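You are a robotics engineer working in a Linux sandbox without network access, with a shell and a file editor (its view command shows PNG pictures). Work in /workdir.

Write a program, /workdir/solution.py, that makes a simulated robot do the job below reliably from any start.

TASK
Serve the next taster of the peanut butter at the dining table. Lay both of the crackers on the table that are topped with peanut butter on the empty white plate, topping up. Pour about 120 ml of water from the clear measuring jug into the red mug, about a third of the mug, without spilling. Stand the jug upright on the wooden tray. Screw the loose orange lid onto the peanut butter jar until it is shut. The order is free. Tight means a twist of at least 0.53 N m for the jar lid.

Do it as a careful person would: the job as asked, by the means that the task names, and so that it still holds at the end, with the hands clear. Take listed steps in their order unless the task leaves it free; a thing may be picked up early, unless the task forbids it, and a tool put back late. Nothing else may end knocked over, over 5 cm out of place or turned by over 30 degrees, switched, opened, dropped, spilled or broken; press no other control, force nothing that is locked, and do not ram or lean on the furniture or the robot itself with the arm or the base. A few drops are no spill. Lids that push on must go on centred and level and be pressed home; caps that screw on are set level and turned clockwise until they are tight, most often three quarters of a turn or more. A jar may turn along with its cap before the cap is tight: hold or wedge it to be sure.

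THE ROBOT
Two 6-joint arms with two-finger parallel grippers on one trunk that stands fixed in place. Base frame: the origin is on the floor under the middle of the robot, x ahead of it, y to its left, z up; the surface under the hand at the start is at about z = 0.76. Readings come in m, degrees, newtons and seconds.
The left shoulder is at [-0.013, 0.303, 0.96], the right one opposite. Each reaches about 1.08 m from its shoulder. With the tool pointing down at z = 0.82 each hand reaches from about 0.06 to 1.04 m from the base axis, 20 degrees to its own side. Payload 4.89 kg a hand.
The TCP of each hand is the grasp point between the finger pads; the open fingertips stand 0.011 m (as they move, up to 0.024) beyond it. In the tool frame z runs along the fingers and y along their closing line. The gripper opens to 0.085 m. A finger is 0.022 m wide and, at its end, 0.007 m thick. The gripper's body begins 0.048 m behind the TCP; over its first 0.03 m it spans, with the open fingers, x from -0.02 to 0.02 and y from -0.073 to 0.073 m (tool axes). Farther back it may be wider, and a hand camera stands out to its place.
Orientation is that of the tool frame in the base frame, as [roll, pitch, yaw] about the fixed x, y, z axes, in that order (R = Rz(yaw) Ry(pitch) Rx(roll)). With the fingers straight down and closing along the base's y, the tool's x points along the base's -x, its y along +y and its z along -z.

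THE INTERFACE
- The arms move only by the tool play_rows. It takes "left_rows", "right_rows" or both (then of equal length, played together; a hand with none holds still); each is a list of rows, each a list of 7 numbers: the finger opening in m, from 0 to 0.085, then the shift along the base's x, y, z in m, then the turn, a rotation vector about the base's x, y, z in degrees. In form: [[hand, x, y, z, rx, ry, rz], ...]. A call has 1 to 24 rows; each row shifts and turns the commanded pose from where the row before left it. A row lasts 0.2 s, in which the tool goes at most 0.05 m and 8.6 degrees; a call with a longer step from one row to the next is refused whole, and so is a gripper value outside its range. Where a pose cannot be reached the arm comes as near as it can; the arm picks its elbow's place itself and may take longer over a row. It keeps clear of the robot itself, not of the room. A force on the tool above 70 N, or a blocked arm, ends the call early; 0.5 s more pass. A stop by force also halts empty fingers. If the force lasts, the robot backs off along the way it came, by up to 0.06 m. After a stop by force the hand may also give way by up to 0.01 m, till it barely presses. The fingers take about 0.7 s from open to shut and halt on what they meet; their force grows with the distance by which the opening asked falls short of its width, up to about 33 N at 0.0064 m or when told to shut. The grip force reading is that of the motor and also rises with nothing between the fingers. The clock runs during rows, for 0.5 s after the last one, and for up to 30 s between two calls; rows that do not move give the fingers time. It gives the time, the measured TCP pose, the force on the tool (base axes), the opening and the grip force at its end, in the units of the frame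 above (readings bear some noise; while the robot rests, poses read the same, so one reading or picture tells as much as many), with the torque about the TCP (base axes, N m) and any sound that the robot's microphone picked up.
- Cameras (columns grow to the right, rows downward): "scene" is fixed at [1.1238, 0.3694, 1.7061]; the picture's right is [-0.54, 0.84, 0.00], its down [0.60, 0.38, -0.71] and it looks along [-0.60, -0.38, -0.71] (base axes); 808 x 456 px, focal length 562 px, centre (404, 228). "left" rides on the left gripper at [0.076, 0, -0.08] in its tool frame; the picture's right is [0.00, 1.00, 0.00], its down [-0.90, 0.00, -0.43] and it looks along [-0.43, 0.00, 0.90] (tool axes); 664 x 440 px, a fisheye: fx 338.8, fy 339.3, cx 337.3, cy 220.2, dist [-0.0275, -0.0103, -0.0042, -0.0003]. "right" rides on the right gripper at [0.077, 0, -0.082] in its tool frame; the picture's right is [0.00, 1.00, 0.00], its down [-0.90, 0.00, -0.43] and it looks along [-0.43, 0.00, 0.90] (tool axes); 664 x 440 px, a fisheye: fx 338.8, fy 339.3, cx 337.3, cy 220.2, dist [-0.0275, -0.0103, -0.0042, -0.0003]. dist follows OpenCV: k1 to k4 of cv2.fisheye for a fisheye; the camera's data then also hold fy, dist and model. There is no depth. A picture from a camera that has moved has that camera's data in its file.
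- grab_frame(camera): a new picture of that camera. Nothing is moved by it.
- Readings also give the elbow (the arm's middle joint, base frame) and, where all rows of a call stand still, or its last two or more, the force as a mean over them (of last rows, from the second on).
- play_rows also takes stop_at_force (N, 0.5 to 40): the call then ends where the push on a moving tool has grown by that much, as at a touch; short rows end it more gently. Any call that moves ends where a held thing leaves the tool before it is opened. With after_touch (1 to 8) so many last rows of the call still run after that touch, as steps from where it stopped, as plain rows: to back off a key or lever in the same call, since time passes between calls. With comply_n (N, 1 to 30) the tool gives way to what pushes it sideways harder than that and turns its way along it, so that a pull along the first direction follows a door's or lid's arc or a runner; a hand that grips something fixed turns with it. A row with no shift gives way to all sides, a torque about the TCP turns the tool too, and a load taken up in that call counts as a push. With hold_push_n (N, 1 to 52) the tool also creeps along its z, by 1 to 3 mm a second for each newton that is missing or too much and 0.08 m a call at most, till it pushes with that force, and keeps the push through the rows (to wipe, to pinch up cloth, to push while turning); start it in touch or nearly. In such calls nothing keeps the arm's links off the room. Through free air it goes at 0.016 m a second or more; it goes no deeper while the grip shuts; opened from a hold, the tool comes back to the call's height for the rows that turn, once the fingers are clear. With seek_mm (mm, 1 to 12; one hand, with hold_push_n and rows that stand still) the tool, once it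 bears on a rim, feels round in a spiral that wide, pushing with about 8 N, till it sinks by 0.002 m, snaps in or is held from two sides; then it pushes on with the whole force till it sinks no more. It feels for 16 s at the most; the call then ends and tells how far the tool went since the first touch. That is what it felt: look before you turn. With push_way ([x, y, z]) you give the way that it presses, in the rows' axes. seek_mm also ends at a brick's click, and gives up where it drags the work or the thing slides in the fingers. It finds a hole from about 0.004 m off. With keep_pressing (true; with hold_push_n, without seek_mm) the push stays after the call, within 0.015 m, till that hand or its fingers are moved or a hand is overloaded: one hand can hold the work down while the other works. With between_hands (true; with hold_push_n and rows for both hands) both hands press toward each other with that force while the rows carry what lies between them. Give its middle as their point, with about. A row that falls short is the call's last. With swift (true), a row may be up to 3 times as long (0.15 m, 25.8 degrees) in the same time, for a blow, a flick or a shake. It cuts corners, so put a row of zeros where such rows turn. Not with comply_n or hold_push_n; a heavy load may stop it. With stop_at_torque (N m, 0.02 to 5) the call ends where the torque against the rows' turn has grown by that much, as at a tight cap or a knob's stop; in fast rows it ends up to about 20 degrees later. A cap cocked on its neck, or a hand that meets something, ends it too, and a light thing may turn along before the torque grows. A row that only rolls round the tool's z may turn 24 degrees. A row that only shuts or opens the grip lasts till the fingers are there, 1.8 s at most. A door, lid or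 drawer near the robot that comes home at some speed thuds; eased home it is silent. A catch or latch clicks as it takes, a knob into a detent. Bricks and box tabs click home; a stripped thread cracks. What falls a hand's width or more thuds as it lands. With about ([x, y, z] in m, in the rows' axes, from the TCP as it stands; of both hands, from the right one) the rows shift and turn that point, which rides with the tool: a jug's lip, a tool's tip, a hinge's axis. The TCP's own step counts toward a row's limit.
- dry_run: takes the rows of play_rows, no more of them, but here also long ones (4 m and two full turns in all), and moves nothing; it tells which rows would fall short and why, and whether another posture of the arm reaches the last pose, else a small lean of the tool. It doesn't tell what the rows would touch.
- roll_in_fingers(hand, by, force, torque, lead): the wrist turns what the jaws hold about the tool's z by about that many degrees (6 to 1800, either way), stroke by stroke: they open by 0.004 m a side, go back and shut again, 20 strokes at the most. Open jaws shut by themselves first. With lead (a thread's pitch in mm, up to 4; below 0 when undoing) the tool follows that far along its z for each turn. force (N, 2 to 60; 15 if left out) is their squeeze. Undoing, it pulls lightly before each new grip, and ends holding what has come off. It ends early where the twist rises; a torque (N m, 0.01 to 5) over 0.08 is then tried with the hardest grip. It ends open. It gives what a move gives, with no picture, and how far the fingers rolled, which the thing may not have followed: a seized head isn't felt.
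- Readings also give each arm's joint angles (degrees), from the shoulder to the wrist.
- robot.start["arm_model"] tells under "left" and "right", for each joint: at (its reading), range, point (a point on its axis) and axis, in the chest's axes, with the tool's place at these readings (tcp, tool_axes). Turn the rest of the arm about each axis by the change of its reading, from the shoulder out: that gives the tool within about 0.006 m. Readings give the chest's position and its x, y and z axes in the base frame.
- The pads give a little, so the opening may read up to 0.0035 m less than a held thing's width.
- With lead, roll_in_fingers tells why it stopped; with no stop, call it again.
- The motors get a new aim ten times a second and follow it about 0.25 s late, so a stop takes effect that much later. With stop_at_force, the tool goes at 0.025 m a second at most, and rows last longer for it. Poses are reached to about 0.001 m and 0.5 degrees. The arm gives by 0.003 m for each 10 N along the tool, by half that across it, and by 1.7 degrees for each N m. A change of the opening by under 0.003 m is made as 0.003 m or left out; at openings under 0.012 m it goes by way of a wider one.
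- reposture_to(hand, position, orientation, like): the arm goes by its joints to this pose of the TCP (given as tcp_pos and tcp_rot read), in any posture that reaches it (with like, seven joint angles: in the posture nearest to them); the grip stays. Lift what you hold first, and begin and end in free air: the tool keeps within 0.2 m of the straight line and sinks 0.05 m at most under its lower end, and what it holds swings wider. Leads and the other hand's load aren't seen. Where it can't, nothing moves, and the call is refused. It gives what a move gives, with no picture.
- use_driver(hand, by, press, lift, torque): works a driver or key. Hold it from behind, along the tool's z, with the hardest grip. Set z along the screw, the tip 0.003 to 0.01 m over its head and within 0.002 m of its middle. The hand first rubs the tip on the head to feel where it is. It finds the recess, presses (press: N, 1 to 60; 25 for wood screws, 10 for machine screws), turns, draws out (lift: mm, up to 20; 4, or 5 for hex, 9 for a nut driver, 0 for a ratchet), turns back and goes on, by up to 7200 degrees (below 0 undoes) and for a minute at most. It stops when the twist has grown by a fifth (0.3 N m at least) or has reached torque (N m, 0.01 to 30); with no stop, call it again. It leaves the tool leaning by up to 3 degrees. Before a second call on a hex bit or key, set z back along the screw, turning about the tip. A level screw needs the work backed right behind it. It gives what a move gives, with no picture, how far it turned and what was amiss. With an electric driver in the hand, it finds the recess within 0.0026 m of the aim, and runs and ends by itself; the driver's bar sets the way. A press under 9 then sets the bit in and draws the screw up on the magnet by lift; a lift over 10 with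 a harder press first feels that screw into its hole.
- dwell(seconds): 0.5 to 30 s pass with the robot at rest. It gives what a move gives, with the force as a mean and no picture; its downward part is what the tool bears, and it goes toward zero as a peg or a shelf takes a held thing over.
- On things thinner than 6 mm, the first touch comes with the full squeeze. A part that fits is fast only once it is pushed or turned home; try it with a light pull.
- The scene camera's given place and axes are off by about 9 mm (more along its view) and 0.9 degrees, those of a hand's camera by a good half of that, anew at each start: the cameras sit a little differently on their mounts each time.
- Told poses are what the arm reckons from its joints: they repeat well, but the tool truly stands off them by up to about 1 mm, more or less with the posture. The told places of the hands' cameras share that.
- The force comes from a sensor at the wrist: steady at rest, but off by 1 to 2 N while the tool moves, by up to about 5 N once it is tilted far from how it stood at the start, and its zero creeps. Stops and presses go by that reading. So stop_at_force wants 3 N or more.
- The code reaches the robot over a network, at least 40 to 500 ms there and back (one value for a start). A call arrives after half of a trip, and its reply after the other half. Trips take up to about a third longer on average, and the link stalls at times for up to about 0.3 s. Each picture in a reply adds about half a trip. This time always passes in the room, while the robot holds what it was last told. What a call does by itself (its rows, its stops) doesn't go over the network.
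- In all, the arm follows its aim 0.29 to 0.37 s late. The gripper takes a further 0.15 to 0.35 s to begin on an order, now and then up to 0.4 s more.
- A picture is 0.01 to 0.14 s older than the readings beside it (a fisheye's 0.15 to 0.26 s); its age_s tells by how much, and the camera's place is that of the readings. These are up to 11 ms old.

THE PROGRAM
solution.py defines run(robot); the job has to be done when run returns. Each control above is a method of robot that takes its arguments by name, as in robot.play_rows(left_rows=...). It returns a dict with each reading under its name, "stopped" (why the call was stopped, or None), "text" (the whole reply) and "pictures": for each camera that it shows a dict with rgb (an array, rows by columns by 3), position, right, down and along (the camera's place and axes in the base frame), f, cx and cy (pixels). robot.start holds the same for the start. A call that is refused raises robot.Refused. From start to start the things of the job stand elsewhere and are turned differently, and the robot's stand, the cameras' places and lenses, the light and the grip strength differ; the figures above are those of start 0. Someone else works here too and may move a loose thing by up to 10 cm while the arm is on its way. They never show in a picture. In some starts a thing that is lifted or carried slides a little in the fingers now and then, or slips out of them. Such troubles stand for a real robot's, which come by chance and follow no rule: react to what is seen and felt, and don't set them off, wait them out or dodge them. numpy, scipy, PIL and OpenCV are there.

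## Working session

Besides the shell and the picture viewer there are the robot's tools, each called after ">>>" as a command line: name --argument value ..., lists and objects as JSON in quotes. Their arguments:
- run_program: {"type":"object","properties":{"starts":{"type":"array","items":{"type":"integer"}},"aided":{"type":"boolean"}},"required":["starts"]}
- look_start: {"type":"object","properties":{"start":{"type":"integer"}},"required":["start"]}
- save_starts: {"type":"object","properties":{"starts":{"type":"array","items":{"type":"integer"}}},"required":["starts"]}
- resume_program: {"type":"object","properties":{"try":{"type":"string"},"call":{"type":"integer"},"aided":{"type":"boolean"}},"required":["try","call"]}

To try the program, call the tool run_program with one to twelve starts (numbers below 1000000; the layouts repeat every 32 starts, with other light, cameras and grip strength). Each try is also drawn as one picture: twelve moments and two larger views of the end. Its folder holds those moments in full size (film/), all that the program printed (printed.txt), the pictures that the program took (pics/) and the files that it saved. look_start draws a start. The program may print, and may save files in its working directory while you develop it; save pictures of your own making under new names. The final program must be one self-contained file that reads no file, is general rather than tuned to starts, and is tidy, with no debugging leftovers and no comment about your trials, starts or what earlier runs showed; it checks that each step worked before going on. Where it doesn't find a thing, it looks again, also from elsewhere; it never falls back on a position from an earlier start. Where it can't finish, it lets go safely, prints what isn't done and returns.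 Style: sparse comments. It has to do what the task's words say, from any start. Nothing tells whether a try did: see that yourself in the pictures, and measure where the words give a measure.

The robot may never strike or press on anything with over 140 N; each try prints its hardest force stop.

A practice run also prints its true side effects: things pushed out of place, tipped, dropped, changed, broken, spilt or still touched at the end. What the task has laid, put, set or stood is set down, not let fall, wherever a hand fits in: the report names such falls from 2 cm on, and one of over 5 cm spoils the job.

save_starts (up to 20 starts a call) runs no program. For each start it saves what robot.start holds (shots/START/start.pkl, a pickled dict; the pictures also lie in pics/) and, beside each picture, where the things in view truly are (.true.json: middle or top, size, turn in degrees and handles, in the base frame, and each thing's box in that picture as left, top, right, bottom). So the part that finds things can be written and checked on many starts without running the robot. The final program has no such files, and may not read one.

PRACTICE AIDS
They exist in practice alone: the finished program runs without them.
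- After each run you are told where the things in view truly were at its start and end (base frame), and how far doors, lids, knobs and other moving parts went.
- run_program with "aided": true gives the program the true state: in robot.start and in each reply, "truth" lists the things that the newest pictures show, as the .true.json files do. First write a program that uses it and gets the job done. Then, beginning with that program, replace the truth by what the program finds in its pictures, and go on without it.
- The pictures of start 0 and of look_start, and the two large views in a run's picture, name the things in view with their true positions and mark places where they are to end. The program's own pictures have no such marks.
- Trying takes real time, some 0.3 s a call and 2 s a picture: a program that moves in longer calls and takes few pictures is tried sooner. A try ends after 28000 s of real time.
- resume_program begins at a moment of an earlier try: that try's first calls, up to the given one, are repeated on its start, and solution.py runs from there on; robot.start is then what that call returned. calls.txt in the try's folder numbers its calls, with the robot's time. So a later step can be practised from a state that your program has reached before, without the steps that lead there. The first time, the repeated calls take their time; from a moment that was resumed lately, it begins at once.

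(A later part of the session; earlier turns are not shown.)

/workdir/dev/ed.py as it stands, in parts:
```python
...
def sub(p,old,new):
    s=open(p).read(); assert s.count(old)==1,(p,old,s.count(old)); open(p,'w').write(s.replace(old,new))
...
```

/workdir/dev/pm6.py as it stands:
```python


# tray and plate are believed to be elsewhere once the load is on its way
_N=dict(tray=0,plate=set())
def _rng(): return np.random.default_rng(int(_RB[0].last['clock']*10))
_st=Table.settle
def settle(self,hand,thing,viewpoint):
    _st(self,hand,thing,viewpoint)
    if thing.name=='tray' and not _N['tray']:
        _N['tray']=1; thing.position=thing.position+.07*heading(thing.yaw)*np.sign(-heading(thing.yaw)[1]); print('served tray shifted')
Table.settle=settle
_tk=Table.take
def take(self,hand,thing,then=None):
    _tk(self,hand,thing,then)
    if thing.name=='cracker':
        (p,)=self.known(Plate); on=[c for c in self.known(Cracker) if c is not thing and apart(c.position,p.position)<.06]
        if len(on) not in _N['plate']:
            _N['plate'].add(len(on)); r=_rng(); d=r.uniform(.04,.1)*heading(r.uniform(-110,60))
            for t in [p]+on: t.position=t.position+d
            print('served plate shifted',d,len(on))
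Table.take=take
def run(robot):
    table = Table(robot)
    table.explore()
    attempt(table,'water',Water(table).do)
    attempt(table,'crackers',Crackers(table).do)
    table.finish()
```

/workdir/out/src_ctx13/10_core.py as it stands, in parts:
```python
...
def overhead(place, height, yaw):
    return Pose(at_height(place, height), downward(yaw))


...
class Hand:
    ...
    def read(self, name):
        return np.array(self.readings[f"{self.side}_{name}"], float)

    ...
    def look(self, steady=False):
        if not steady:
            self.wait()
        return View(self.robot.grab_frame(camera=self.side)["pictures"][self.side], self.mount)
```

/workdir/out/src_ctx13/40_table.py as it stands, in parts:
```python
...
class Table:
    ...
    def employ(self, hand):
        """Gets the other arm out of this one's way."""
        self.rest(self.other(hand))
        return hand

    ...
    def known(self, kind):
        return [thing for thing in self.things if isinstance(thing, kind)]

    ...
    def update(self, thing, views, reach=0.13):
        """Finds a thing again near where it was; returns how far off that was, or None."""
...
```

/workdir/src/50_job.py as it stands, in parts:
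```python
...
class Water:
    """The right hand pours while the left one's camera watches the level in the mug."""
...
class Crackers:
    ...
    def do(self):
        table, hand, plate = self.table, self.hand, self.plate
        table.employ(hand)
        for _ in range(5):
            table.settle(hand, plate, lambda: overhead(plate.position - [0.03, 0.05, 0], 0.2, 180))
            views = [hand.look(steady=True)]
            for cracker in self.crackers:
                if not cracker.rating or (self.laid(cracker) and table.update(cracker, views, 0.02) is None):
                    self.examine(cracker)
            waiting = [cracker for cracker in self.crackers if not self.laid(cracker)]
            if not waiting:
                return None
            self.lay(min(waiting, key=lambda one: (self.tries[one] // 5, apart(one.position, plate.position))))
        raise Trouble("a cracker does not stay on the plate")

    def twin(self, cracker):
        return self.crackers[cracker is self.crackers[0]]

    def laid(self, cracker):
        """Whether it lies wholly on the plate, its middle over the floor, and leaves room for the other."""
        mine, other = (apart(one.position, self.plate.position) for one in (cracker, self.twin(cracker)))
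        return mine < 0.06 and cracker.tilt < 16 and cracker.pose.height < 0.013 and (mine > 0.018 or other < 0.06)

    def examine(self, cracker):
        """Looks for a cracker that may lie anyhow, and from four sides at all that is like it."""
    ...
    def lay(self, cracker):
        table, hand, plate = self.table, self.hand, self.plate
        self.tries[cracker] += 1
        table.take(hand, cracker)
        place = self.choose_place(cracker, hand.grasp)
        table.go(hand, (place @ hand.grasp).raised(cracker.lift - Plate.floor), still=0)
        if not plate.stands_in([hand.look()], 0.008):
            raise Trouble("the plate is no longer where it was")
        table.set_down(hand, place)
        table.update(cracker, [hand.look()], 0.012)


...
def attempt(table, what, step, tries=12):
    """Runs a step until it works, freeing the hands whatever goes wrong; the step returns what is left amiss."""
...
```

>>> run_program --starts '[114330,118269,97261,86757]' --aided true

```text
start 114330: the program ran to its end; ended at 635 s after 405 calls; force stops 0; side effects: none; picture: runs/047_start114330/film.png
truly, at the start (base frame, m): topped cracker middle [0.705, -0.443, 0.762], turned -19.0 degrees; snack plate middle [0.62, -0.08, 0.77], turned 180.0 degrees; topped cracker middle [0.471, -0.231, 0.762], turned 104.0 degrees; measuring jug middle [0.296, -0.183, 0.832], turned 30.0 degrees; mug middle [0.307, 0.037, 0.807], turned -14.0 degrees; wooden tray middle [0.409, 0.324, 0.791], turned 176.0 degrees; peanut butter jar middle [0.533, -0.427, 0.808], turned -54.0 degrees; mini pumpkin middle [0.39, -0.728, 0.957], turned -160.0 degrees; frozen button middle [0.443, -0.674, 0.837], slid to -0.0 (shut 0.0, open 0.002);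 pine cone middle [0.629, -0.709, 0.943], turned -160.0 degrees; reheat button middle [0.443, -0.674, 0.813], slid to -0.0 (shut 0.0, open 0.002); browning dial middle [0.37, -0.657, 0.809], turned to 100.0 degrees (shut 0.0, open 250.0); pepper shaker cap middle [0.603, -0.682, 0.864], turned 180.0 degrees; silk flower bunch middle [0.374, -0.855, 1.049], turned 180.0 degrees; cancel button middle [0.443, -0.674, 0.789], slid to -0.0 (shut 0.0, open 0.002); toaster lever middle [0.392, -0.778, 0.865], slid to -0.0 (shut 0.0, open 0.06)
truly, at the end (base frame, m): topped cracker middle [0.598, -0.107, 0.771], turned 49.0 degrees; snack plate middle [0.62, -0.08, 0.77], turned -180.0 degrees; topped cracker middle [0.612, -0.049, 0.768], turned 13.0 degrees; measuring jug middle [0.404, 0.32, 0.841], turned 14.0 degrees; mug middle [0.307, 0.037, 0.807], turned -14.0 degrees; wooden tray middle [0.409, 0.324, 0.791], turned 176.0 degrees; peanut butter jar middle [0.533, -0.427, 0.808], turned -54.0 degrees; brew button middle [0.82, -0.662, 1.02], slid to -0.0 (shut 0.0, open 0.002); pine cone middle [0.629, -0.709, 0.943], turned -160.0 degrees; pepper shaker cap middle [0.603, -0.682, 0.864], turned 180.0 degrees; salt shaker cap middle [0.663, -0.682, 0.864], turned 180.0 degrees; coffee maker lid middle [0.842, -0.797, 1.103], turned to -0.0 degrees (shut 0.0, open 100.0)
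truly, parts that move: frozen button slides from 0 (shut) to 2 (open) mm: -0 at the start, -0 to -0 on the way, -0 at the end; reheat button slides from 0 (shut) to 2 (open) mm: -0 at the start, -0 to -0 on the way, -0 at the end; browning dial turns from 0 (shut) to 250 (open) degrees: 100 at the start, 100 to 100 on the way, 100 at the end; cancel button slides from 0 (shut) to 2 (open) mm: -0 at the start, -0 to -0 on the way, -0 at the end; toaster lever slides from 0 (shut) to 60 (open) mm: -0 at the start, -0 to -0 on the way, -0 at the end; brew button slides from 0 (shut) to 2 (open) mm: -0 at the start, -0 to -0 on the way, -0 at the end; stop button slides from 0 (shut) to 2 (open) mm: -0 at the start, -0 to -0 on the way, -0 at the end; coffee maker lid turns from 0 (shut) to 100 (open) degrees: -0 at the start, -0 to -0 on the way, -0 at the end
146 served 116 az 195
150 served tray shifted
186 Trouble: the cracker slipped out of the right hand
216 served plate shifted [ 0.0371 -0.0658  0.    ] 0
219 Trouble: the plate is no longer where it was
220 Trouble: the cracker slipped out of the right hand
254 Trouble: the cracker slipped out of the right hand
309 served plate shifted [0.0751 0.0464 0.    ] 1
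310 Trouble: the cracker slipped out of the right hand
335 Trouble: there is no way to take the cracker with the right hand
366 Trouble: there is no way to take the cracker with the right hand
372 Trouble: there is no way to take the cracker with the right hand
378 Trouble: there is no way to take the cracker with the right hand
384 Trouble: there is no way to take the cracker with the right hand
390 Trouble: there is no way to take the cracker with the right hand
396 Trouble: there is no way to take the cracker with the right hand
402 Trouble: there is no way to take the cracker with the right hand
404 Not done: crackers (there is no way to take the cracker with the right hand)

start 118269: the program ran to its end; ended at 707 s after 414 calls; force stops 0; side effects: none; picture: runs/047_start118269/film.png
truly, at the start (base frame, m): topped cracker middle [0.514, -0.326, 0.762], turned 11.0 degrees; snack plate middle [0.62, -0.03, 0.77], turned 180.0 degrees; topped cracker middle [0.559, -0.411, 0.762], turned 77.0 degrees; measuring jug middle [0.325, -0.259, 0.832], turned -77.0 degrees; mug middle [0.438, 0.079, 0.807], turned 131.0 degrees; wooden tray middle [0.391, 0.389, 0.791], turned 18.0 degrees; peanut butter jar middle [0.675, -0.455, 0.808], turned -151.0 degrees; pine cone middle [0.629, -0.659, 0.943], turned -160.0 degrees; pepper shaker cap middle [0.603, -0.632, 0.864], turned 180.0 degrees; mini pumpkin middle [0.39, -0.678, 0.957], turned -160.0 degrees; salt shaker cap middle [0.663, -0.632, 0.864], turned 180.0 degrees; peanut butter dollop middle [0.558, -0.412, 0.768]; frozen button middle [0.443, -0.624, 0.837], slid to -0.0 (shut 0.0, open 0.002); brew button middle [0.82, -0.612, 1.02], slid to -0.0 (shut 0.0, open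 0.002); vinegar cruet cap middle [0.605, -0.692, 0.864], turned 180.0 degrees; peanut butter dollop middle [0.515, -0.326, 0.769]
truly, at the end (base frame, m): topped cracker middle [0.626, 0.005, 0.768], turned -99.0 degrees; snack plate middle [0.62, -0.03, 0.77], turned 180.0 degrees; topped cracker middle [0.534, -0.105, 0.776], turned 166.0 degrees; measuring jug middle [0.396, 0.394, 0.841], turned -123.0 degrees; mug middle [0.438, 0.079, 0.807], turned 131.0 degrees; wooden tray middle [0.391, 0.389, 0.791], turned 18.0 degrees; peanut butter jar middle [0.675, -0.455, 0.808], turned -151.0 degrees; pine cone middle [0.629, -0.659, 0.943], turned -160.0 degrees; pepper shaker cap middle [0.603, -0.632, 0.864], turned 180.0 degrees; salt shaker cap middle [0.663, -0.632, 0.864], turned 180.0 degrees; coffee maker lid middle [0.842, -0.747, 1.103], turned to -0.0 degrees (shut 0.0, open 100.0); painted pumpkin middle [0.592, -0.768, 0.983], turned 180.0 degrees; mini pumpkin middle [0.39, -0.678, 0.957], turned -160.0 degrees; vinegar cruet cap middle [0.605, -0.692, 0.864], turned 180.0 degrees; pepper shaker middle [0.603, -0.632, 0.826], turned 180.0 degrees; salt shaker middle [0.663, -0.632, 0.826], turned 180.0 degrees
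truly, parts that move: frozen button slides from 0 (shut) to 2 (open) mm: -0 at the start, -0 to -0 on the way, -0 at the end; brew button slides from 0 (shut) to 2 (open) mm: -0 at the start, -0 to -0 on the way, -0 at the end; stop button slides from 0 (shut) to 2 (open) mm: -0 at the start, -0 to -0 on the way, -0 at the end; coffee maker lid turns from 0 (shut) to 100 (open) degrees: -0 at the start, -0 to -0 on the way, -0 at the end; browning dial turns from 0 (shut) to 250 (open) degrees: 100 at the start, 100 to 100 on the way, 100 at the end; reheat button slides from 0 (shut) to 2 (open) mm: -0 at the start, -0 to -0 on the way, -0 at the end; cancel button slides from 0 (shut) to 2 (open) mm: -0 at the start, -0 to -0 on the way, -0 at the end
133 served 120 az 90
136 served tray shifted
174 served plate shifted [-0.0065 -0.0462  0.    ] 0
177 Trouble: the plate is no longer where it was
213 Trouble: the cracker slipped out of the right hand
271 served plate shifted [0.0221 0.037  0.    ] 1
275 Trouble: the plate is no longer where it was
303 Trouble: there is no way to take the cracker with the right hand
310 Trouble: there is no way to take the cracker with the right hand
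328 Trouble: the cracker slipped out of the right hand
363 Trouble: the cracker slipped out of the right hand
386 Trouble: there is no way to take the cracker with the right hand
393 Trouble: there is no way to take the cracker with the right hand
399 Trouble: there is no way to take the cracker with the right hand
405 Trouble: there is no way to take the cracker with the right hand
411 Trouble: there is no way to take the cracker with the right hand
413 Not done: crackers (there is no way to take the cracker with the right hand)

start 97261: the program ran to its end; ended at 531 s after 328 calls; force stops 0; side effects: none; picture: runs/047_start97261/film.png
truly, at the start (base frame, m): topped cracker middle [0.611, -0.434, 0.762], turned 47.0 degrees; snack plate middle [0.62, -0.08, 0.77], turned -180.0 degrees; topped cracker middle [0.494, -0.269, 0.762], turned 168.0 degrees; measuring jug middle [0.387, -0.126, 0.832], turned -160.0 degrees; mug middle [0.336, 0.119, 0.807], turned 29.0 degrees; wooden tray middle [0.44, 0.43, 0.791], turned 91.0 degrees; peanut butter jar middle [0.571, -0.534, 0.808], turned 67.0 degrees; teaspoon middle [0.705, 0.085, 0.767], turned -85.0 degrees; mug middle [0.685, 0.255, 0.807], turned 150.0 degrees; mini pumpkin middle [0.39, -0.728, 0.957], turned -160.0 degrees; teaspoon middle [0.762, 0.09, 0.767], turned -92.0 degrees; pine cone middle [0.629, -0.709, 0.943], turned -160.0 degrees; peanut butter dollop middle [0.612, -0.433, 0.769]; pepper shaker cap middle [0.603, -0.682, 0.864], turned -180.0 degrees; frozen button middle [0.443, -0.674, 0.837], slid to -0.0 (shut 0.0, open 0.002); peanut butter dollop middle [0.494, -0.27, 0.768]
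truly, at the end (base frame, m): topped cracker middle [0.619, -0.115, 0.768], turned 88.0 degrees; snack plate middle [0.62, -0.08, 0.77], turned -180.0 degrees; topped cracker middle [0.622, -0.045, 0.768], turned 178.0 degrees; measuring jug middle [0.43, 0.418, 0.841], turned 14.0 degrees; mug middle [0.336, 0.119, 0.807], turned 29.0 degrees; wooden tray middle [0.44, 0.43, 0.791], turned 91.0 degrees; peanut butter jar middle [0.571, -0.534, 0.808], turned 67.0 degrees; brew button middle [0.82, -0.662, 1.02], slid to -0.0 (shut 0.0, open 0.002); pine cone middle [0.629, -0.709, 0.943], turned -160.0 degrees; pepper shaker cap middle [0.603, -0.682, 0.864], turned -180.0 degrees; salt shaker cap middle [0.663, -0.682, 0.864], turned -180.0 degrees; coffee maker lid middle [0.842, -0.796, 1.103], turned to -0.0 degrees (shut 0.0, open 100.0)
truly, parts that move: frozen button slides from 0 (shut) to 2 (open) mm: -0 at the start, -0 to -0 on the way, -0 at the end; reheat button slides from 0 (shut) to 2 (open) mm: -0 at the start, -0 to -0 on the way, -0 at the end; brew button slides from 0 (shut) to 2 (open) mm: -0 at the start, -0 to -0 on the way, -0 at the end; coffee maker lid turns from 0 (shut) to 100 (open) degrees: -0 at the start, -0 to -0 on the way, -0 at the end; browning dial turns from 0 (shut) to 250 (open) degrees: 100 at the start, 100 to 100 on the way, 100 at the end; cancel button slides from 0 (shut) to 2 (open) mm: -0 at the start, -0 to -0 on the way, -0 at the end
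153 served 118 az 195
156 served tray shifted
192 served plate shifted [ 0.0114 -0.0575  0.    ] 0
196 Trouble: the plate is no longer where it was
259 served plate shifted [ 0.0006 -0.0583  0.    ] 1
262 Trouble: the plate is no longer where it was

start 86757: the program ran to its end; ended at 580 s after 353 calls; force stops 0; side effects: none; picture: runs/047_start86757/film.png
truly, at the start (base frame, m): topped cracker middle [0.611, -0.46, 0.762], turned -159.0 degrees; snack plate middle [0.67, -0.03, 0.77], turned -180.0 degrees; topped cracker middle [0.589, -0.37, 0.762], turned -165.0 degrees; measuring jug middle [0.413, -0.218, 0.832], turned 101.0 degrees; mug middle [0.377, 0.124, 0.807], turned -15.0 degrees; wooden tray middle [0.451, 0.334, 0.791], turned -6.0 degrees; peanut butter jar middle [0.887, -0.197, 0.808], turned 35.0 degrees; mini pumpkin middle [0.44, -0.678, 0.957], turned -160.0 degrees; pine cone middle [0.679, -0.659, 0.943], turned -160.0 degrees; frozen button middle [0.493, -0.624, 0.837], slid to -0.0 (shut 0.0, open 0.002); pepper shaker cap middle [0.653, -0.632, 0.864], turned -180.0 degrees; peanut butter dollop middle [0.59, -0.37, 0.768]; peanut butter dollop middle [0.61, -0.46, 0.769]; silk flower bunch middle [0.424, -0.805, 1.049], turned 180.0 degrees; reheat button middle [0.493, -0.624, 0.813], slid to -0.0 (shut 0.0, open 0.002); browning dial middle [0.421, -0.606, 0.809], turned to 100.0 degrees (shut 0.0, open 250.0)
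truly, at the end (base frame, m): topped cracker middle [0.651, -0.058, 0.768], turned -123.0 degrees; snack plate middle [0.67, -0.03, 0.77], turned -180.0 degrees; topped cracker middle [0.674, 0.005, 0.768], turned 82.0 degrees; measuring jug middle [0.442, 0.323, 0.841], turned 15.0 degrees; mug middle [0.377, 0.124, 0.807], turned -15.0 degrees; wooden tray middle [0.451, 0.334, 0.791], turned -6.0 degrees; peanut butter jar middle [0.887, -0.197, 0.808], turned 35.0 degrees; pine cone middle [0.679, -0.659, 0.943], turned -160.0 degrees; pepper shaker cap middle [0.653, -0.632, 0.864], turned -180.0 degrees; mini pumpkin middle [0.44, -0.678, 0.957], turned -160.0 degrees; salt shaker cap middle [0.713, -0.632, 0.864], turned -180.0 degrees; painted pumpkin middle [0.642, -0.768, 0.983], turned 180.0 degrees; vinegar cruet cap middle [0.655, -0.692, 0.864], turned 180.0 degrees; frozen button middle [0.493, -0.624, 0.837], slid to -0.0 (shut 0.0, open 0.002); coffee maker lid middle [0.892, -0.746, 1.103], turned to -0.0 degrees (shut 0.0, open 100.0); silk flower bunch middle [0.424, -0.805, 1.049], turned 180.0 degrees
truly, parts that move: frozen button slides from 0 (shut) to 2 (open) mm: -0 at the start, -0 to -0 on the way, -0 at the end; reheat button slides from 0 (shut) to 2 (open) mm: -0 at the start, -0 to -0 on the way, -0 at the end; browning dial turns from 0 (shut) to 250 (open) degrees: 100 at the start, 100 to 100 on the way, 100 at the end; brew button slides from 0 (shut) to 2 (open) mm: -0 at the start, -0 to -0 on the way, -0 at the end; stop button slides from 0 (shut) to 2 (open) mm: -0 at the start, -0 to -0 on the way, -0 at the end; strong button slides from 0 (shut) to 2 (open) mm: -0 at the start, -0 to -0 on the way, -0 at the end; coffee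 maker lid turns from 0 (shut) to 100 (open) degrees: -0 at the start, -0 to -0 on the way, -0 at the end; cancel button slides from 0 (shut) to 2 (open) mm: -0 at the start, -0 to -0 on the way, -0 at the end
134 served 112 az 165
137 served tray shifted
174 served plate shifted [0.0393 0.013  0.    ] 0
177 Trouble: the plate is no longer where it was
240 served plate shifted [0.0419 0.0353 0.    ] 1
243 Trouble: the plate is no longer where it was
271 Trouble: there is no way to take the cracker with the right hand
278 Trouble: there is no way to take the cracker with the right hand
284 Trouble: there is no way to take the cracker with the right hand
314 Trouble: there is no way to take the cracker with the right hand
320 Trouble: there is no way to take the cracker with the right hand
326 Trouble: there is no way to take the cracker with the right hand
332 Trouble: there is no way to take the cracker with the right hand
338 Trouble: there is no way to take the cracker with the right hand
344 Trouble: there is no way to take the cracker with the right hand
350 Trouble: there is no way to take the cracker with the right hand
352 Not done: crackers (there is no way to take the cracker with the right hand)
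```

```bash
cd /workdir; for s in 114330 118269 86757; do echo "=== $s"; awk '/plate shifted/{c++} c>=2' runs/047_start$s/log.txt | grep -v "^ *[0-9]* *[0-9.]* feel" | cut -c1-190 | head -48; done
```

```text
=== 114330
 309  502.8 served plate shifted [0.0751 0.0464 0.    ] 1
 310  505.0 Trouble: the cracker slipped out of the right hand
 316  514.2 update plate [ 0.6192 -0.0808] off 0.0881 rating 0.38 err [-0.8 -0.8] 
 319  517.0 update plate [ 0.6193 -0.0814] off 0.0006 rating 0.57 err [-0.7 -1.4] 
 335  540.3 study None [ 0.7008 -0.3838  0.76  ] tilt 2 yaw 0 rating 0.74 [([0.702, -0.383, 0.763], 1.0, 0)]
 335  540.3 Trouble: there is no way to take the cracker with the right hand
 341  553.0 update plate [ 0.6197 -0.0813] off 0.0004 rating 0.56 err [-0.3 -1.3] 
 345  557.1 update cracker [ 0.7012 -0.3839] off 0.0004 rating 0.55 err [-0.8 -0.9] 0.3
 353  574.0 took cracker right yaw -179 lean 0 w 0.0528 h 0.0511
 362  587.3 update cracker [ 0.5996 -0.1031] off 0.0052 rating 0.31 err [1.6 3.9] -0.4
 365  591.2 update plate [ 0.6198 -0.0815] off 0.0002 rating 0.55 err [-0.2 -1.5] 
 366  591.2 update cracker [ 0.6001 -0.1068] off 0.0038 rating 0.48 err [2.1 0.2] -0.7
 366  591.2 Trouble: there is no way to take the cracker with the right hand
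 371  597.3 update plate [ 0.6195 -0.0815] off 0.0003 rating 0.57 err [-0.5 -1.5] 
 372  597.3 update cracker [ 0.5999 -0.1067] off 0.0003 rating 0.48 err [1.9 0.3] 0.0
 372  597.3 Trouble: there is no way to take the cracker with the right hand
 377  603.5 update plate [ 0.6193 -0.0812] off 0.0004 rating 0.57 err [-0.7 -1.2] 
 378  603.5 update cracker [ 0.5997 -0.1068] off 0.0001 rating 0.5 err [1.7 0.2] -1.6
 378  603.5 Trouble: there is no way to take the cracker with the right hand
 383  609.5 update plate [ 0.6198 -0.0809] off 0.0006 rating 0.56 err [-0.2 -0.9] 
 384  609.5 update cracker [ 0.6003 -0.106 ] off 0.0009 rating 0.5 err [2.3 1. ] -0.8
 384  609.5 Trouble: there is no way to take the cracker with the right hand
 389  615.9 update plate [ 0.6198 -0.0807] off 0.0002 rating 0.54 err [-0.2 -0.7] 
 390  615.9 update cracker [ 0.5995 -0.1068] off 0.0011 rating 0.48 err [1.5 0.2] -1.0
 390  615.9 Trouble: there is no way to take the cracker with the right hand
 395  622.2 update plate [ 0.6193 -0.0814] off 0.0009 rating 0.57 err [-0.7 -1.4] 
 396  622.2 update cracker [ 0.6002 -0.1063] off 0.0008 rating 0.5 err [2.2 0.7] -0.8
 396  622.2 Trouble: there is no way to take the cracker with the right hand
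 401  628.3 update plate [ 0.6196 -0.0813] off 0.0004 rating 0.57 err [-0.4 -1.3] 
 402  628.3 update cracker [ 0.5997 -0.1074] off 0.0011 rating 0.47 err [ 1.7 -0.4] -1.1
 402  628.3 Trouble: there is no way to take the cracker with the right hand
 404  631.9 Not done: crackers (there is no way to take the cracker with the right hand)
 405  634.7 end
=== 118269
 271  459.3 served plate shifted [0.0221 0.037  0.    ] 1
 275  467.0 Trouble: the plate is no longer where it was
 283  482.9 update plate [ 0.6209 -0.0304] off 0.0429 rating 0.47 err [ 0.9 -0.4] 
 286  485.8 update plate [ 0.6212 -0.0306] off 0.0004 rating 0.58 err [ 1.2 -0.6] 
 303  516.0 study None [ 0.4604 -0.1499  0.7582] tilt 1 yaw 78 rating 0.73 [([0.46, -0.15, 0.762], 78.0, 0)]
 303  516.0 Trouble: there is no way to take the cracker with the right hand
 309  529.4 update plate [ 0.6208 -0.0306] off 0.0004 rating 0.59 err [ 0.8 -0.6] 
 310  529.4 Trouble: there is no way to take the cracker with the right hand
 315  536.1 update plate [ 0.621  -0.0303] off 0.0003 rating 0.6 err [ 1.  -0.3] 
 319  540.1 update cracker [ 0.46   -0.1498] off 0.0004 rating 0.6 err [0.  0.2] -0.0
 327  558.4 took cracker right yaw 168 lean 0 w 0.0528 h 0.0509
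 328  560.3 Trouble: the cracker slipped out of the right hand
 334  569.2 update plate [ 0.6208 -0.0305] off 0.0003 rating 0.6 err [ 0.8 -0.5] 
 351  599.4 study None [ 0.4808 -0.138   0.7586] tilt 1 yaw 90 rating 0.72 [([0.481, -0.139, 0.762], 89.0, 0)]
 354  606.2 update cracker [ 0.4803 -0.1387] off 0.0008 rating 0.44 err [-0.7  0.3] 0.8
 362  624.1 took cracker right yaw -90 lean 0 w 0.0528 h 0.05
 363  626.2 Trouble: the cracker slipped out of the right hand
 369  636.4 update plate [ 0.6216 -0.0295] off 0.0013 rating 0.54 err [1.6 0.5] 
 386  666.0 study None [0.6271 0.0047 0.7654] tilt 2 yaw 80 rating 0.52 [([0.626, 0.005, 0.768], 81.0, 0)]
 386  666.0 Trouble: there is no way to take the cracker with the right hand
 392  679.4 update plate [ 0.6218 -0.0292] off 0.0003 rating 0.54 err [1.8 0.8] 
 393  679.4 update cracker [0.6282 0.0055] off 0.0013 rating 0.42 err [2.2 0.5] -0.5
 393  679.4 Trouble: there is no way to take the cracker with the right hand
 398  686.2 update plate [ 0.6218 -0.0297] off 0.0005 rating 0.55 err [1.8 0.3] 
 399  686.2 update cracker [0.6282 0.0058] off 0.0003 rating 0.46 err [2.2 0.8] -0.1
 399  686.2 Trouble: there is no way to take the cracker with the right hand
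 404  692.9 update plate [ 0.6219 -0.0292] off 0.0005 rating 0.54 err [1.9 0.8] 
 405  692.9 update cracker [0.6282 0.0062] off 0.0004 rating 0.43 err [2.2 1.2] 0.2
 405  692.9 Trouble: there is no way to take the cracker with the right hand
 410  699.6 update plate [ 0.6216 -0.0295] off 0.0004 rating 0.53 err [1.6 0.5] 
 411  699.6 update cracker [0.6279 0.008 ] off 0.0019 rating 0.43 err [1.9 3. ] 0.4
 411  699.6 Trouble: there is no way to take the cracker with the right hand
 413  703.8 Not done: crackers (there is no way to take the cracker with the right hand)
 414  706.9 end
=== 86757
 240  407.6 served plate shifted [0.0419 0.0353 0.    ] 1
 243  413.5 Trouble: the plate is no longer where it was
 251  430.4 update plate [ 0.6684 -0.0282] off 0.0549 rating 0.38 err [-1.6  1.8] 
 254  433.5 update plate [ 0.6692 -0.0297] off 0.0017 rating 0.53 err [-0.8  0.3] 
 271  463.5 study None [ 0.4999 -0.031   0.7584] tilt 2 yaw 81 rating 0.64 [([0.5, -0.032, 0.762], 82.0, 0)]
 271  463.5 Trouble: there is no way to take the cracker with the right hand
 277  477.1 update plate [ 0.669  -0.0296] off 0.0002 rating 0.55 err [-1.   0.4] 
 278  477.1 Trouble: there is no way to take the cracker with the right hand
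 283  483.7 update plate [ 0.6696 -0.0293] off 0.0007 rating 0.56 err [-0.4  0.7] 
 284  483.7 Trouble: there is no way to take the cracker with the right hand
 289  490.3 update plate [ 0.6692 -0.0295] off 0.0004 rating 0.57 err [-0.8  0.5] 
 293  494.2 update cracker [ 0.4985 -0.0308] off 0.0014 rating 0.53 err [-1.5  1.2] -0.1
 301  512.5 took cracker right yaw 172 lean 0 w 0.0532 h 0.0493
 310  528.0 update cracker [ 0.6499 -0.0554] off 0.003 rating 0.36 err [-1.1  2.6] 0.7
 313  532.2 update plate [ 0.6693 -0.0294] off 0.0002 rating 0.55 err [-0.7  0.6] 
 314  532.2 update cracker [ 0.651  -0.0561] off 0.0013 rating 0.43 err [-0.   1.9] 0.7
 314  532.2 Trouble: there is no way to take the cracker with the right hand
 319  538.9 update plate [ 0.669  -0.0293] off 0.0004 rating 0.55 err [-1.   0.7] 
 320  538.9 update cracker [ 0.6507 -0.0561] off 0.0003 rating 0.47 err [-0.3  1.9] 0.9
 320  538.9 Trouble: there is no way to take the cracker with the right hand
 325  545.7 update plate [ 0.669  -0.0291] off 0.0002 rating 0.55 err [-1.   0.9] 
 326  545.7 update cracker [ 0.6507 -0.056 ] off 0.0001 rating 0.45 err [-0.3  2. ] 1.1
 326  545.7 Trouble: there is no way to take the cracker with the right hand
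 331  552.5 update plate [ 0.6689 -0.0295] off 0.0004 rating 0.54 err [-1.1  0.5] 
 332  552.5 update cracker [ 0.6508 -0.0561] off 0.0001 rating 0.45 err [-0.2  1.9] 0.4
 332  552.5 Trouble: there is no way to take the cracker with the right hand
 337  559.2 update plate [ 0.6688 -0.0296] off 0.0001 rating 0.53 err [-1.2  0.4] 
 338  559.2 update cracker [ 0.6506 -0.0559] off 0.0003 rating 0.45 err [-0.4  2.1] 1.2
 338  559.2 Trouble: there is no way to take the cracker with the right hand
 343  565.9 update plate [ 0.6692 -0.0296] off 0.0004 rating 0.55 err [-0.8  0.4] 
 344  565.9 update cracker [ 0.6509 -0.0559] off 0.0003 rating 0.44 err [-0.1  2.1] 1.1
 344  565.9 Trouble: there is no way to take the cracker with the right hand
 349  572.5 update plate [ 0.6694 -0.0295] off 0.0003 rating 0.54 err [-0.6  0.5] 
 350  572.5 update cracker [ 0.6508 -0.0564] off 0.0005 rating 0.43 err [-0.2  1.6] 0.8
 350  572.5 Trouble: there is no way to take the cracker with the right hand
 352  576.6 Not done: crackers (there is no way to take the cracker with the right hand)
 353  579.6 end
```

```bash
cd /workdir; python3 - <<'E'
exec(open('dev/ed.py').read())
sub(J,"""            table.settle(hand, plate, lambda: overhead(plate.position - [0.03, 0.05, 0], 0.2, 180))
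            views = [hand.look(steady=True)]
            for cracker in self.crackers:
                if not cracker.rating or (self.laid(cracker) and table.update(cracker, views, 0.02) is None):
                    self.examine(cracker)
            waiting = [cracker for cracker in self.crackers if not self.laid(cracker)]
""","""            self.review()
            waiting = [cracker for cracker in self.crackers if not self.laid(cracker)]
""")
sub(J,"""        table, hand, plate = self.table, self.hand, self.plate
        table.employ(hand)
        for _ in range(5):
""","""        plate = self.plate
        self.table.employ(self.hand)
        for _ in range(5):
""")
sub(J,"""    def twin(self, cracker):
""","""    def review(self):
        \"\"\"Finds the plate, what lies on it and goes with it, and any cracker whose place is not known.\"\"\"
        table, hand, plate = self.table, self.hand, self.plate
        offsets = {cracker: cracker.position - plate.position for cracker in self.crackers if self.laid(cracker)}
        table.settle(hand, plate, lambda: overhead(plate.position - [0.03, 0.05, 0], 0.2, 180))
        for cracker, offset in offsets.items():
            cracker.position = plate.position + offset
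        views = [hand.look(steady=True)]
        for cracker in self.crackers:
            if not cracker.rating or (cracker in offsets and table.update(cracker, views, 0.02) is None):
                self.examine(cracker)

    def twin(self, cracker):
""")
sub(J,"""        self.tries[cracker] += 1
        table.take(hand, cracker)
""","""        self.tries[cracker] += 1
        try:
            table.take(hand, cracker)
        except OutOfReach:
            cracker.rating = 0.0    # it may lie otherwise than believed
            raise
""")
s=open('dev/pm6.py').read().replace("    attempt(table,'water',Water(table).do)\n","").replace("r.uniform(-110,60)","r.uniform(-130,110)")
open('dev/pm7.py','w').write(s)
E
sed -n '/^class Crackers/,/^class Closing/p' src/50_job.py; ./build.sh dev dev/pm7.py
```

```text
class Crackers:
    """The right hand carries them low, yet so that the fingers miss the sticky topping of one that slips out."""

    def __init__(self, table):
        self.table, self.hand = table, table.right
        self.crackers, (self.plate,) = table.known(Cracker), table.known(Plate)
        self.tries = dict.fromkeys(self.crackers, 0)

    def do(self):
        plate = self.plate
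        self.table.employ(self.hand)
        for _ in range(5):
            self.review()
            waiting = [cracker for cracker in self.crackers if not self.laid(cracker)]
            if not waiting:
                return None
            self.lay(min(waiting, key=lambda one: (self.tries[one] // 5, apart(one.position, plate.position))))
        raise Trouble("a cracker does not stay on the plate")

    def review(self):
        """Finds the plate, what lies on it and goes with it, and any cracker whose place is not known."""
        table, hand, plate = self.table, self.hand, self.plate
        offsets = {cracker: cracker.position - plate.position for cracker in self.crackers if self.laid(cracker)}
        table.settle(hand, plate, lambda: overhead(plate.position - [0.03, 0.05, 0], 0.2, 180))
        for cracker, offset in offsets.items():
            cracker.position = plate.position + offset
        views = [hand.look(steady=True)]
        for cracker in self.crackers:
            if not cracker.rating or (cracker in offsets and table.update(cracker, views, 0.02) is None):
                self.examine(cracker)

    def twin(self, cracker):
        return self.crackers[cracker is self.crackers[0]]

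    def laid(self, cracker):
        """Whether it lies wholly on the plate, its middle over the floor, and leaves room for the other."""
        mine, other = (apart(one.position, self.plate.position) for one in (cracker, self.twin(cracker)))
        return mine < 0.06 and cracker.tilt < 16 and cracker.pose.height < 0.013 and (mine > 0.018 or other < 0.06)

    def examine(self, cracker):
        """Looks for a cracker that may lie anyhow, and from four sides at all that is like it."""
        table, hand = self.table, self.hand
        place, cracker.rating = cracker.position, 0.0
        for height, yaw, reach in ((0.2, 180, 0.1), (0.3, 250, 0.15), (0.36, 110, 0.25)):
            views = table.looks(hand, [overhead(place, height, yaw)])
            for seen in Cracker.find(views, around(place, reach), 2, [self.twin(cracker).position], 0.4):
                seen.study(table.looks(hand, [overhead(seen.position, 0.15, yaw) for yaw in (280, 190, 100, 10)]))
                if seen.rating > max(cracker.rating, 0.27):
                    vars(cracker).update(vars(seen))
                if cracker.rating > 0.4:
                    return
        if not cracker.rating:
            raise Trouble("a cracker is no longer to be seen")

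    def choose_place(self, cracker, grasp):
        """Side by side, the first one farther from the second, with the fingers across the line between them."""
        middle, twin = self.plate.position, self.twin(cracker)
        across = azimuth_of(middle - twin.position)
        if self.laid(twin):
            distance, sides = max(0.07 - apart(middle, twin.position), 0.02), [across]
        else:
            distance, sides = 0.035, across + np.arange(-60, 61, 20)
        held = azimuth_of(grasp.rotation[:, 0])
        options = [standing(middle + distance * heading(side), side + flip - held, Plate.floor)
                   for side in sides for flip in (0, 180)]

        def rate(pose):
            tool = pose @ grasp
            rating = self.table.comfort(self.hand, [], [tool.raised(0.05), tool, tool.backed(cracker.hover)],
                                        skip=[self.plate, twin])
            return rating and rating + 300 * (pose.position - middle) @ heading(across)

        return best(options, rate, "reach the plate")

    def lay(self, cracker):
        table, hand, plate = self.table, self.hand, self.plate
        self.tries[cracker] += 1
        try:
            table.take(hand, cracker)
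        except OutOfReach:
            cracker.rating = 0.0    # it may lie otherwise than believed
            raise
        place = self.choose_place(cracker, hand.grasp)
        table.go(hand, (place @ hand.grasp).raised(cracker.lift - Plate.floor), still=0)
        if not plate.stands_in([hand.look()], 0.008):
            raise Trouble("the plate is no longer where it was")
        table.set_down(hand, place)
        table.update(cracker, [hand.look()], 0.012)


class Closing:
2083 solution.py
```

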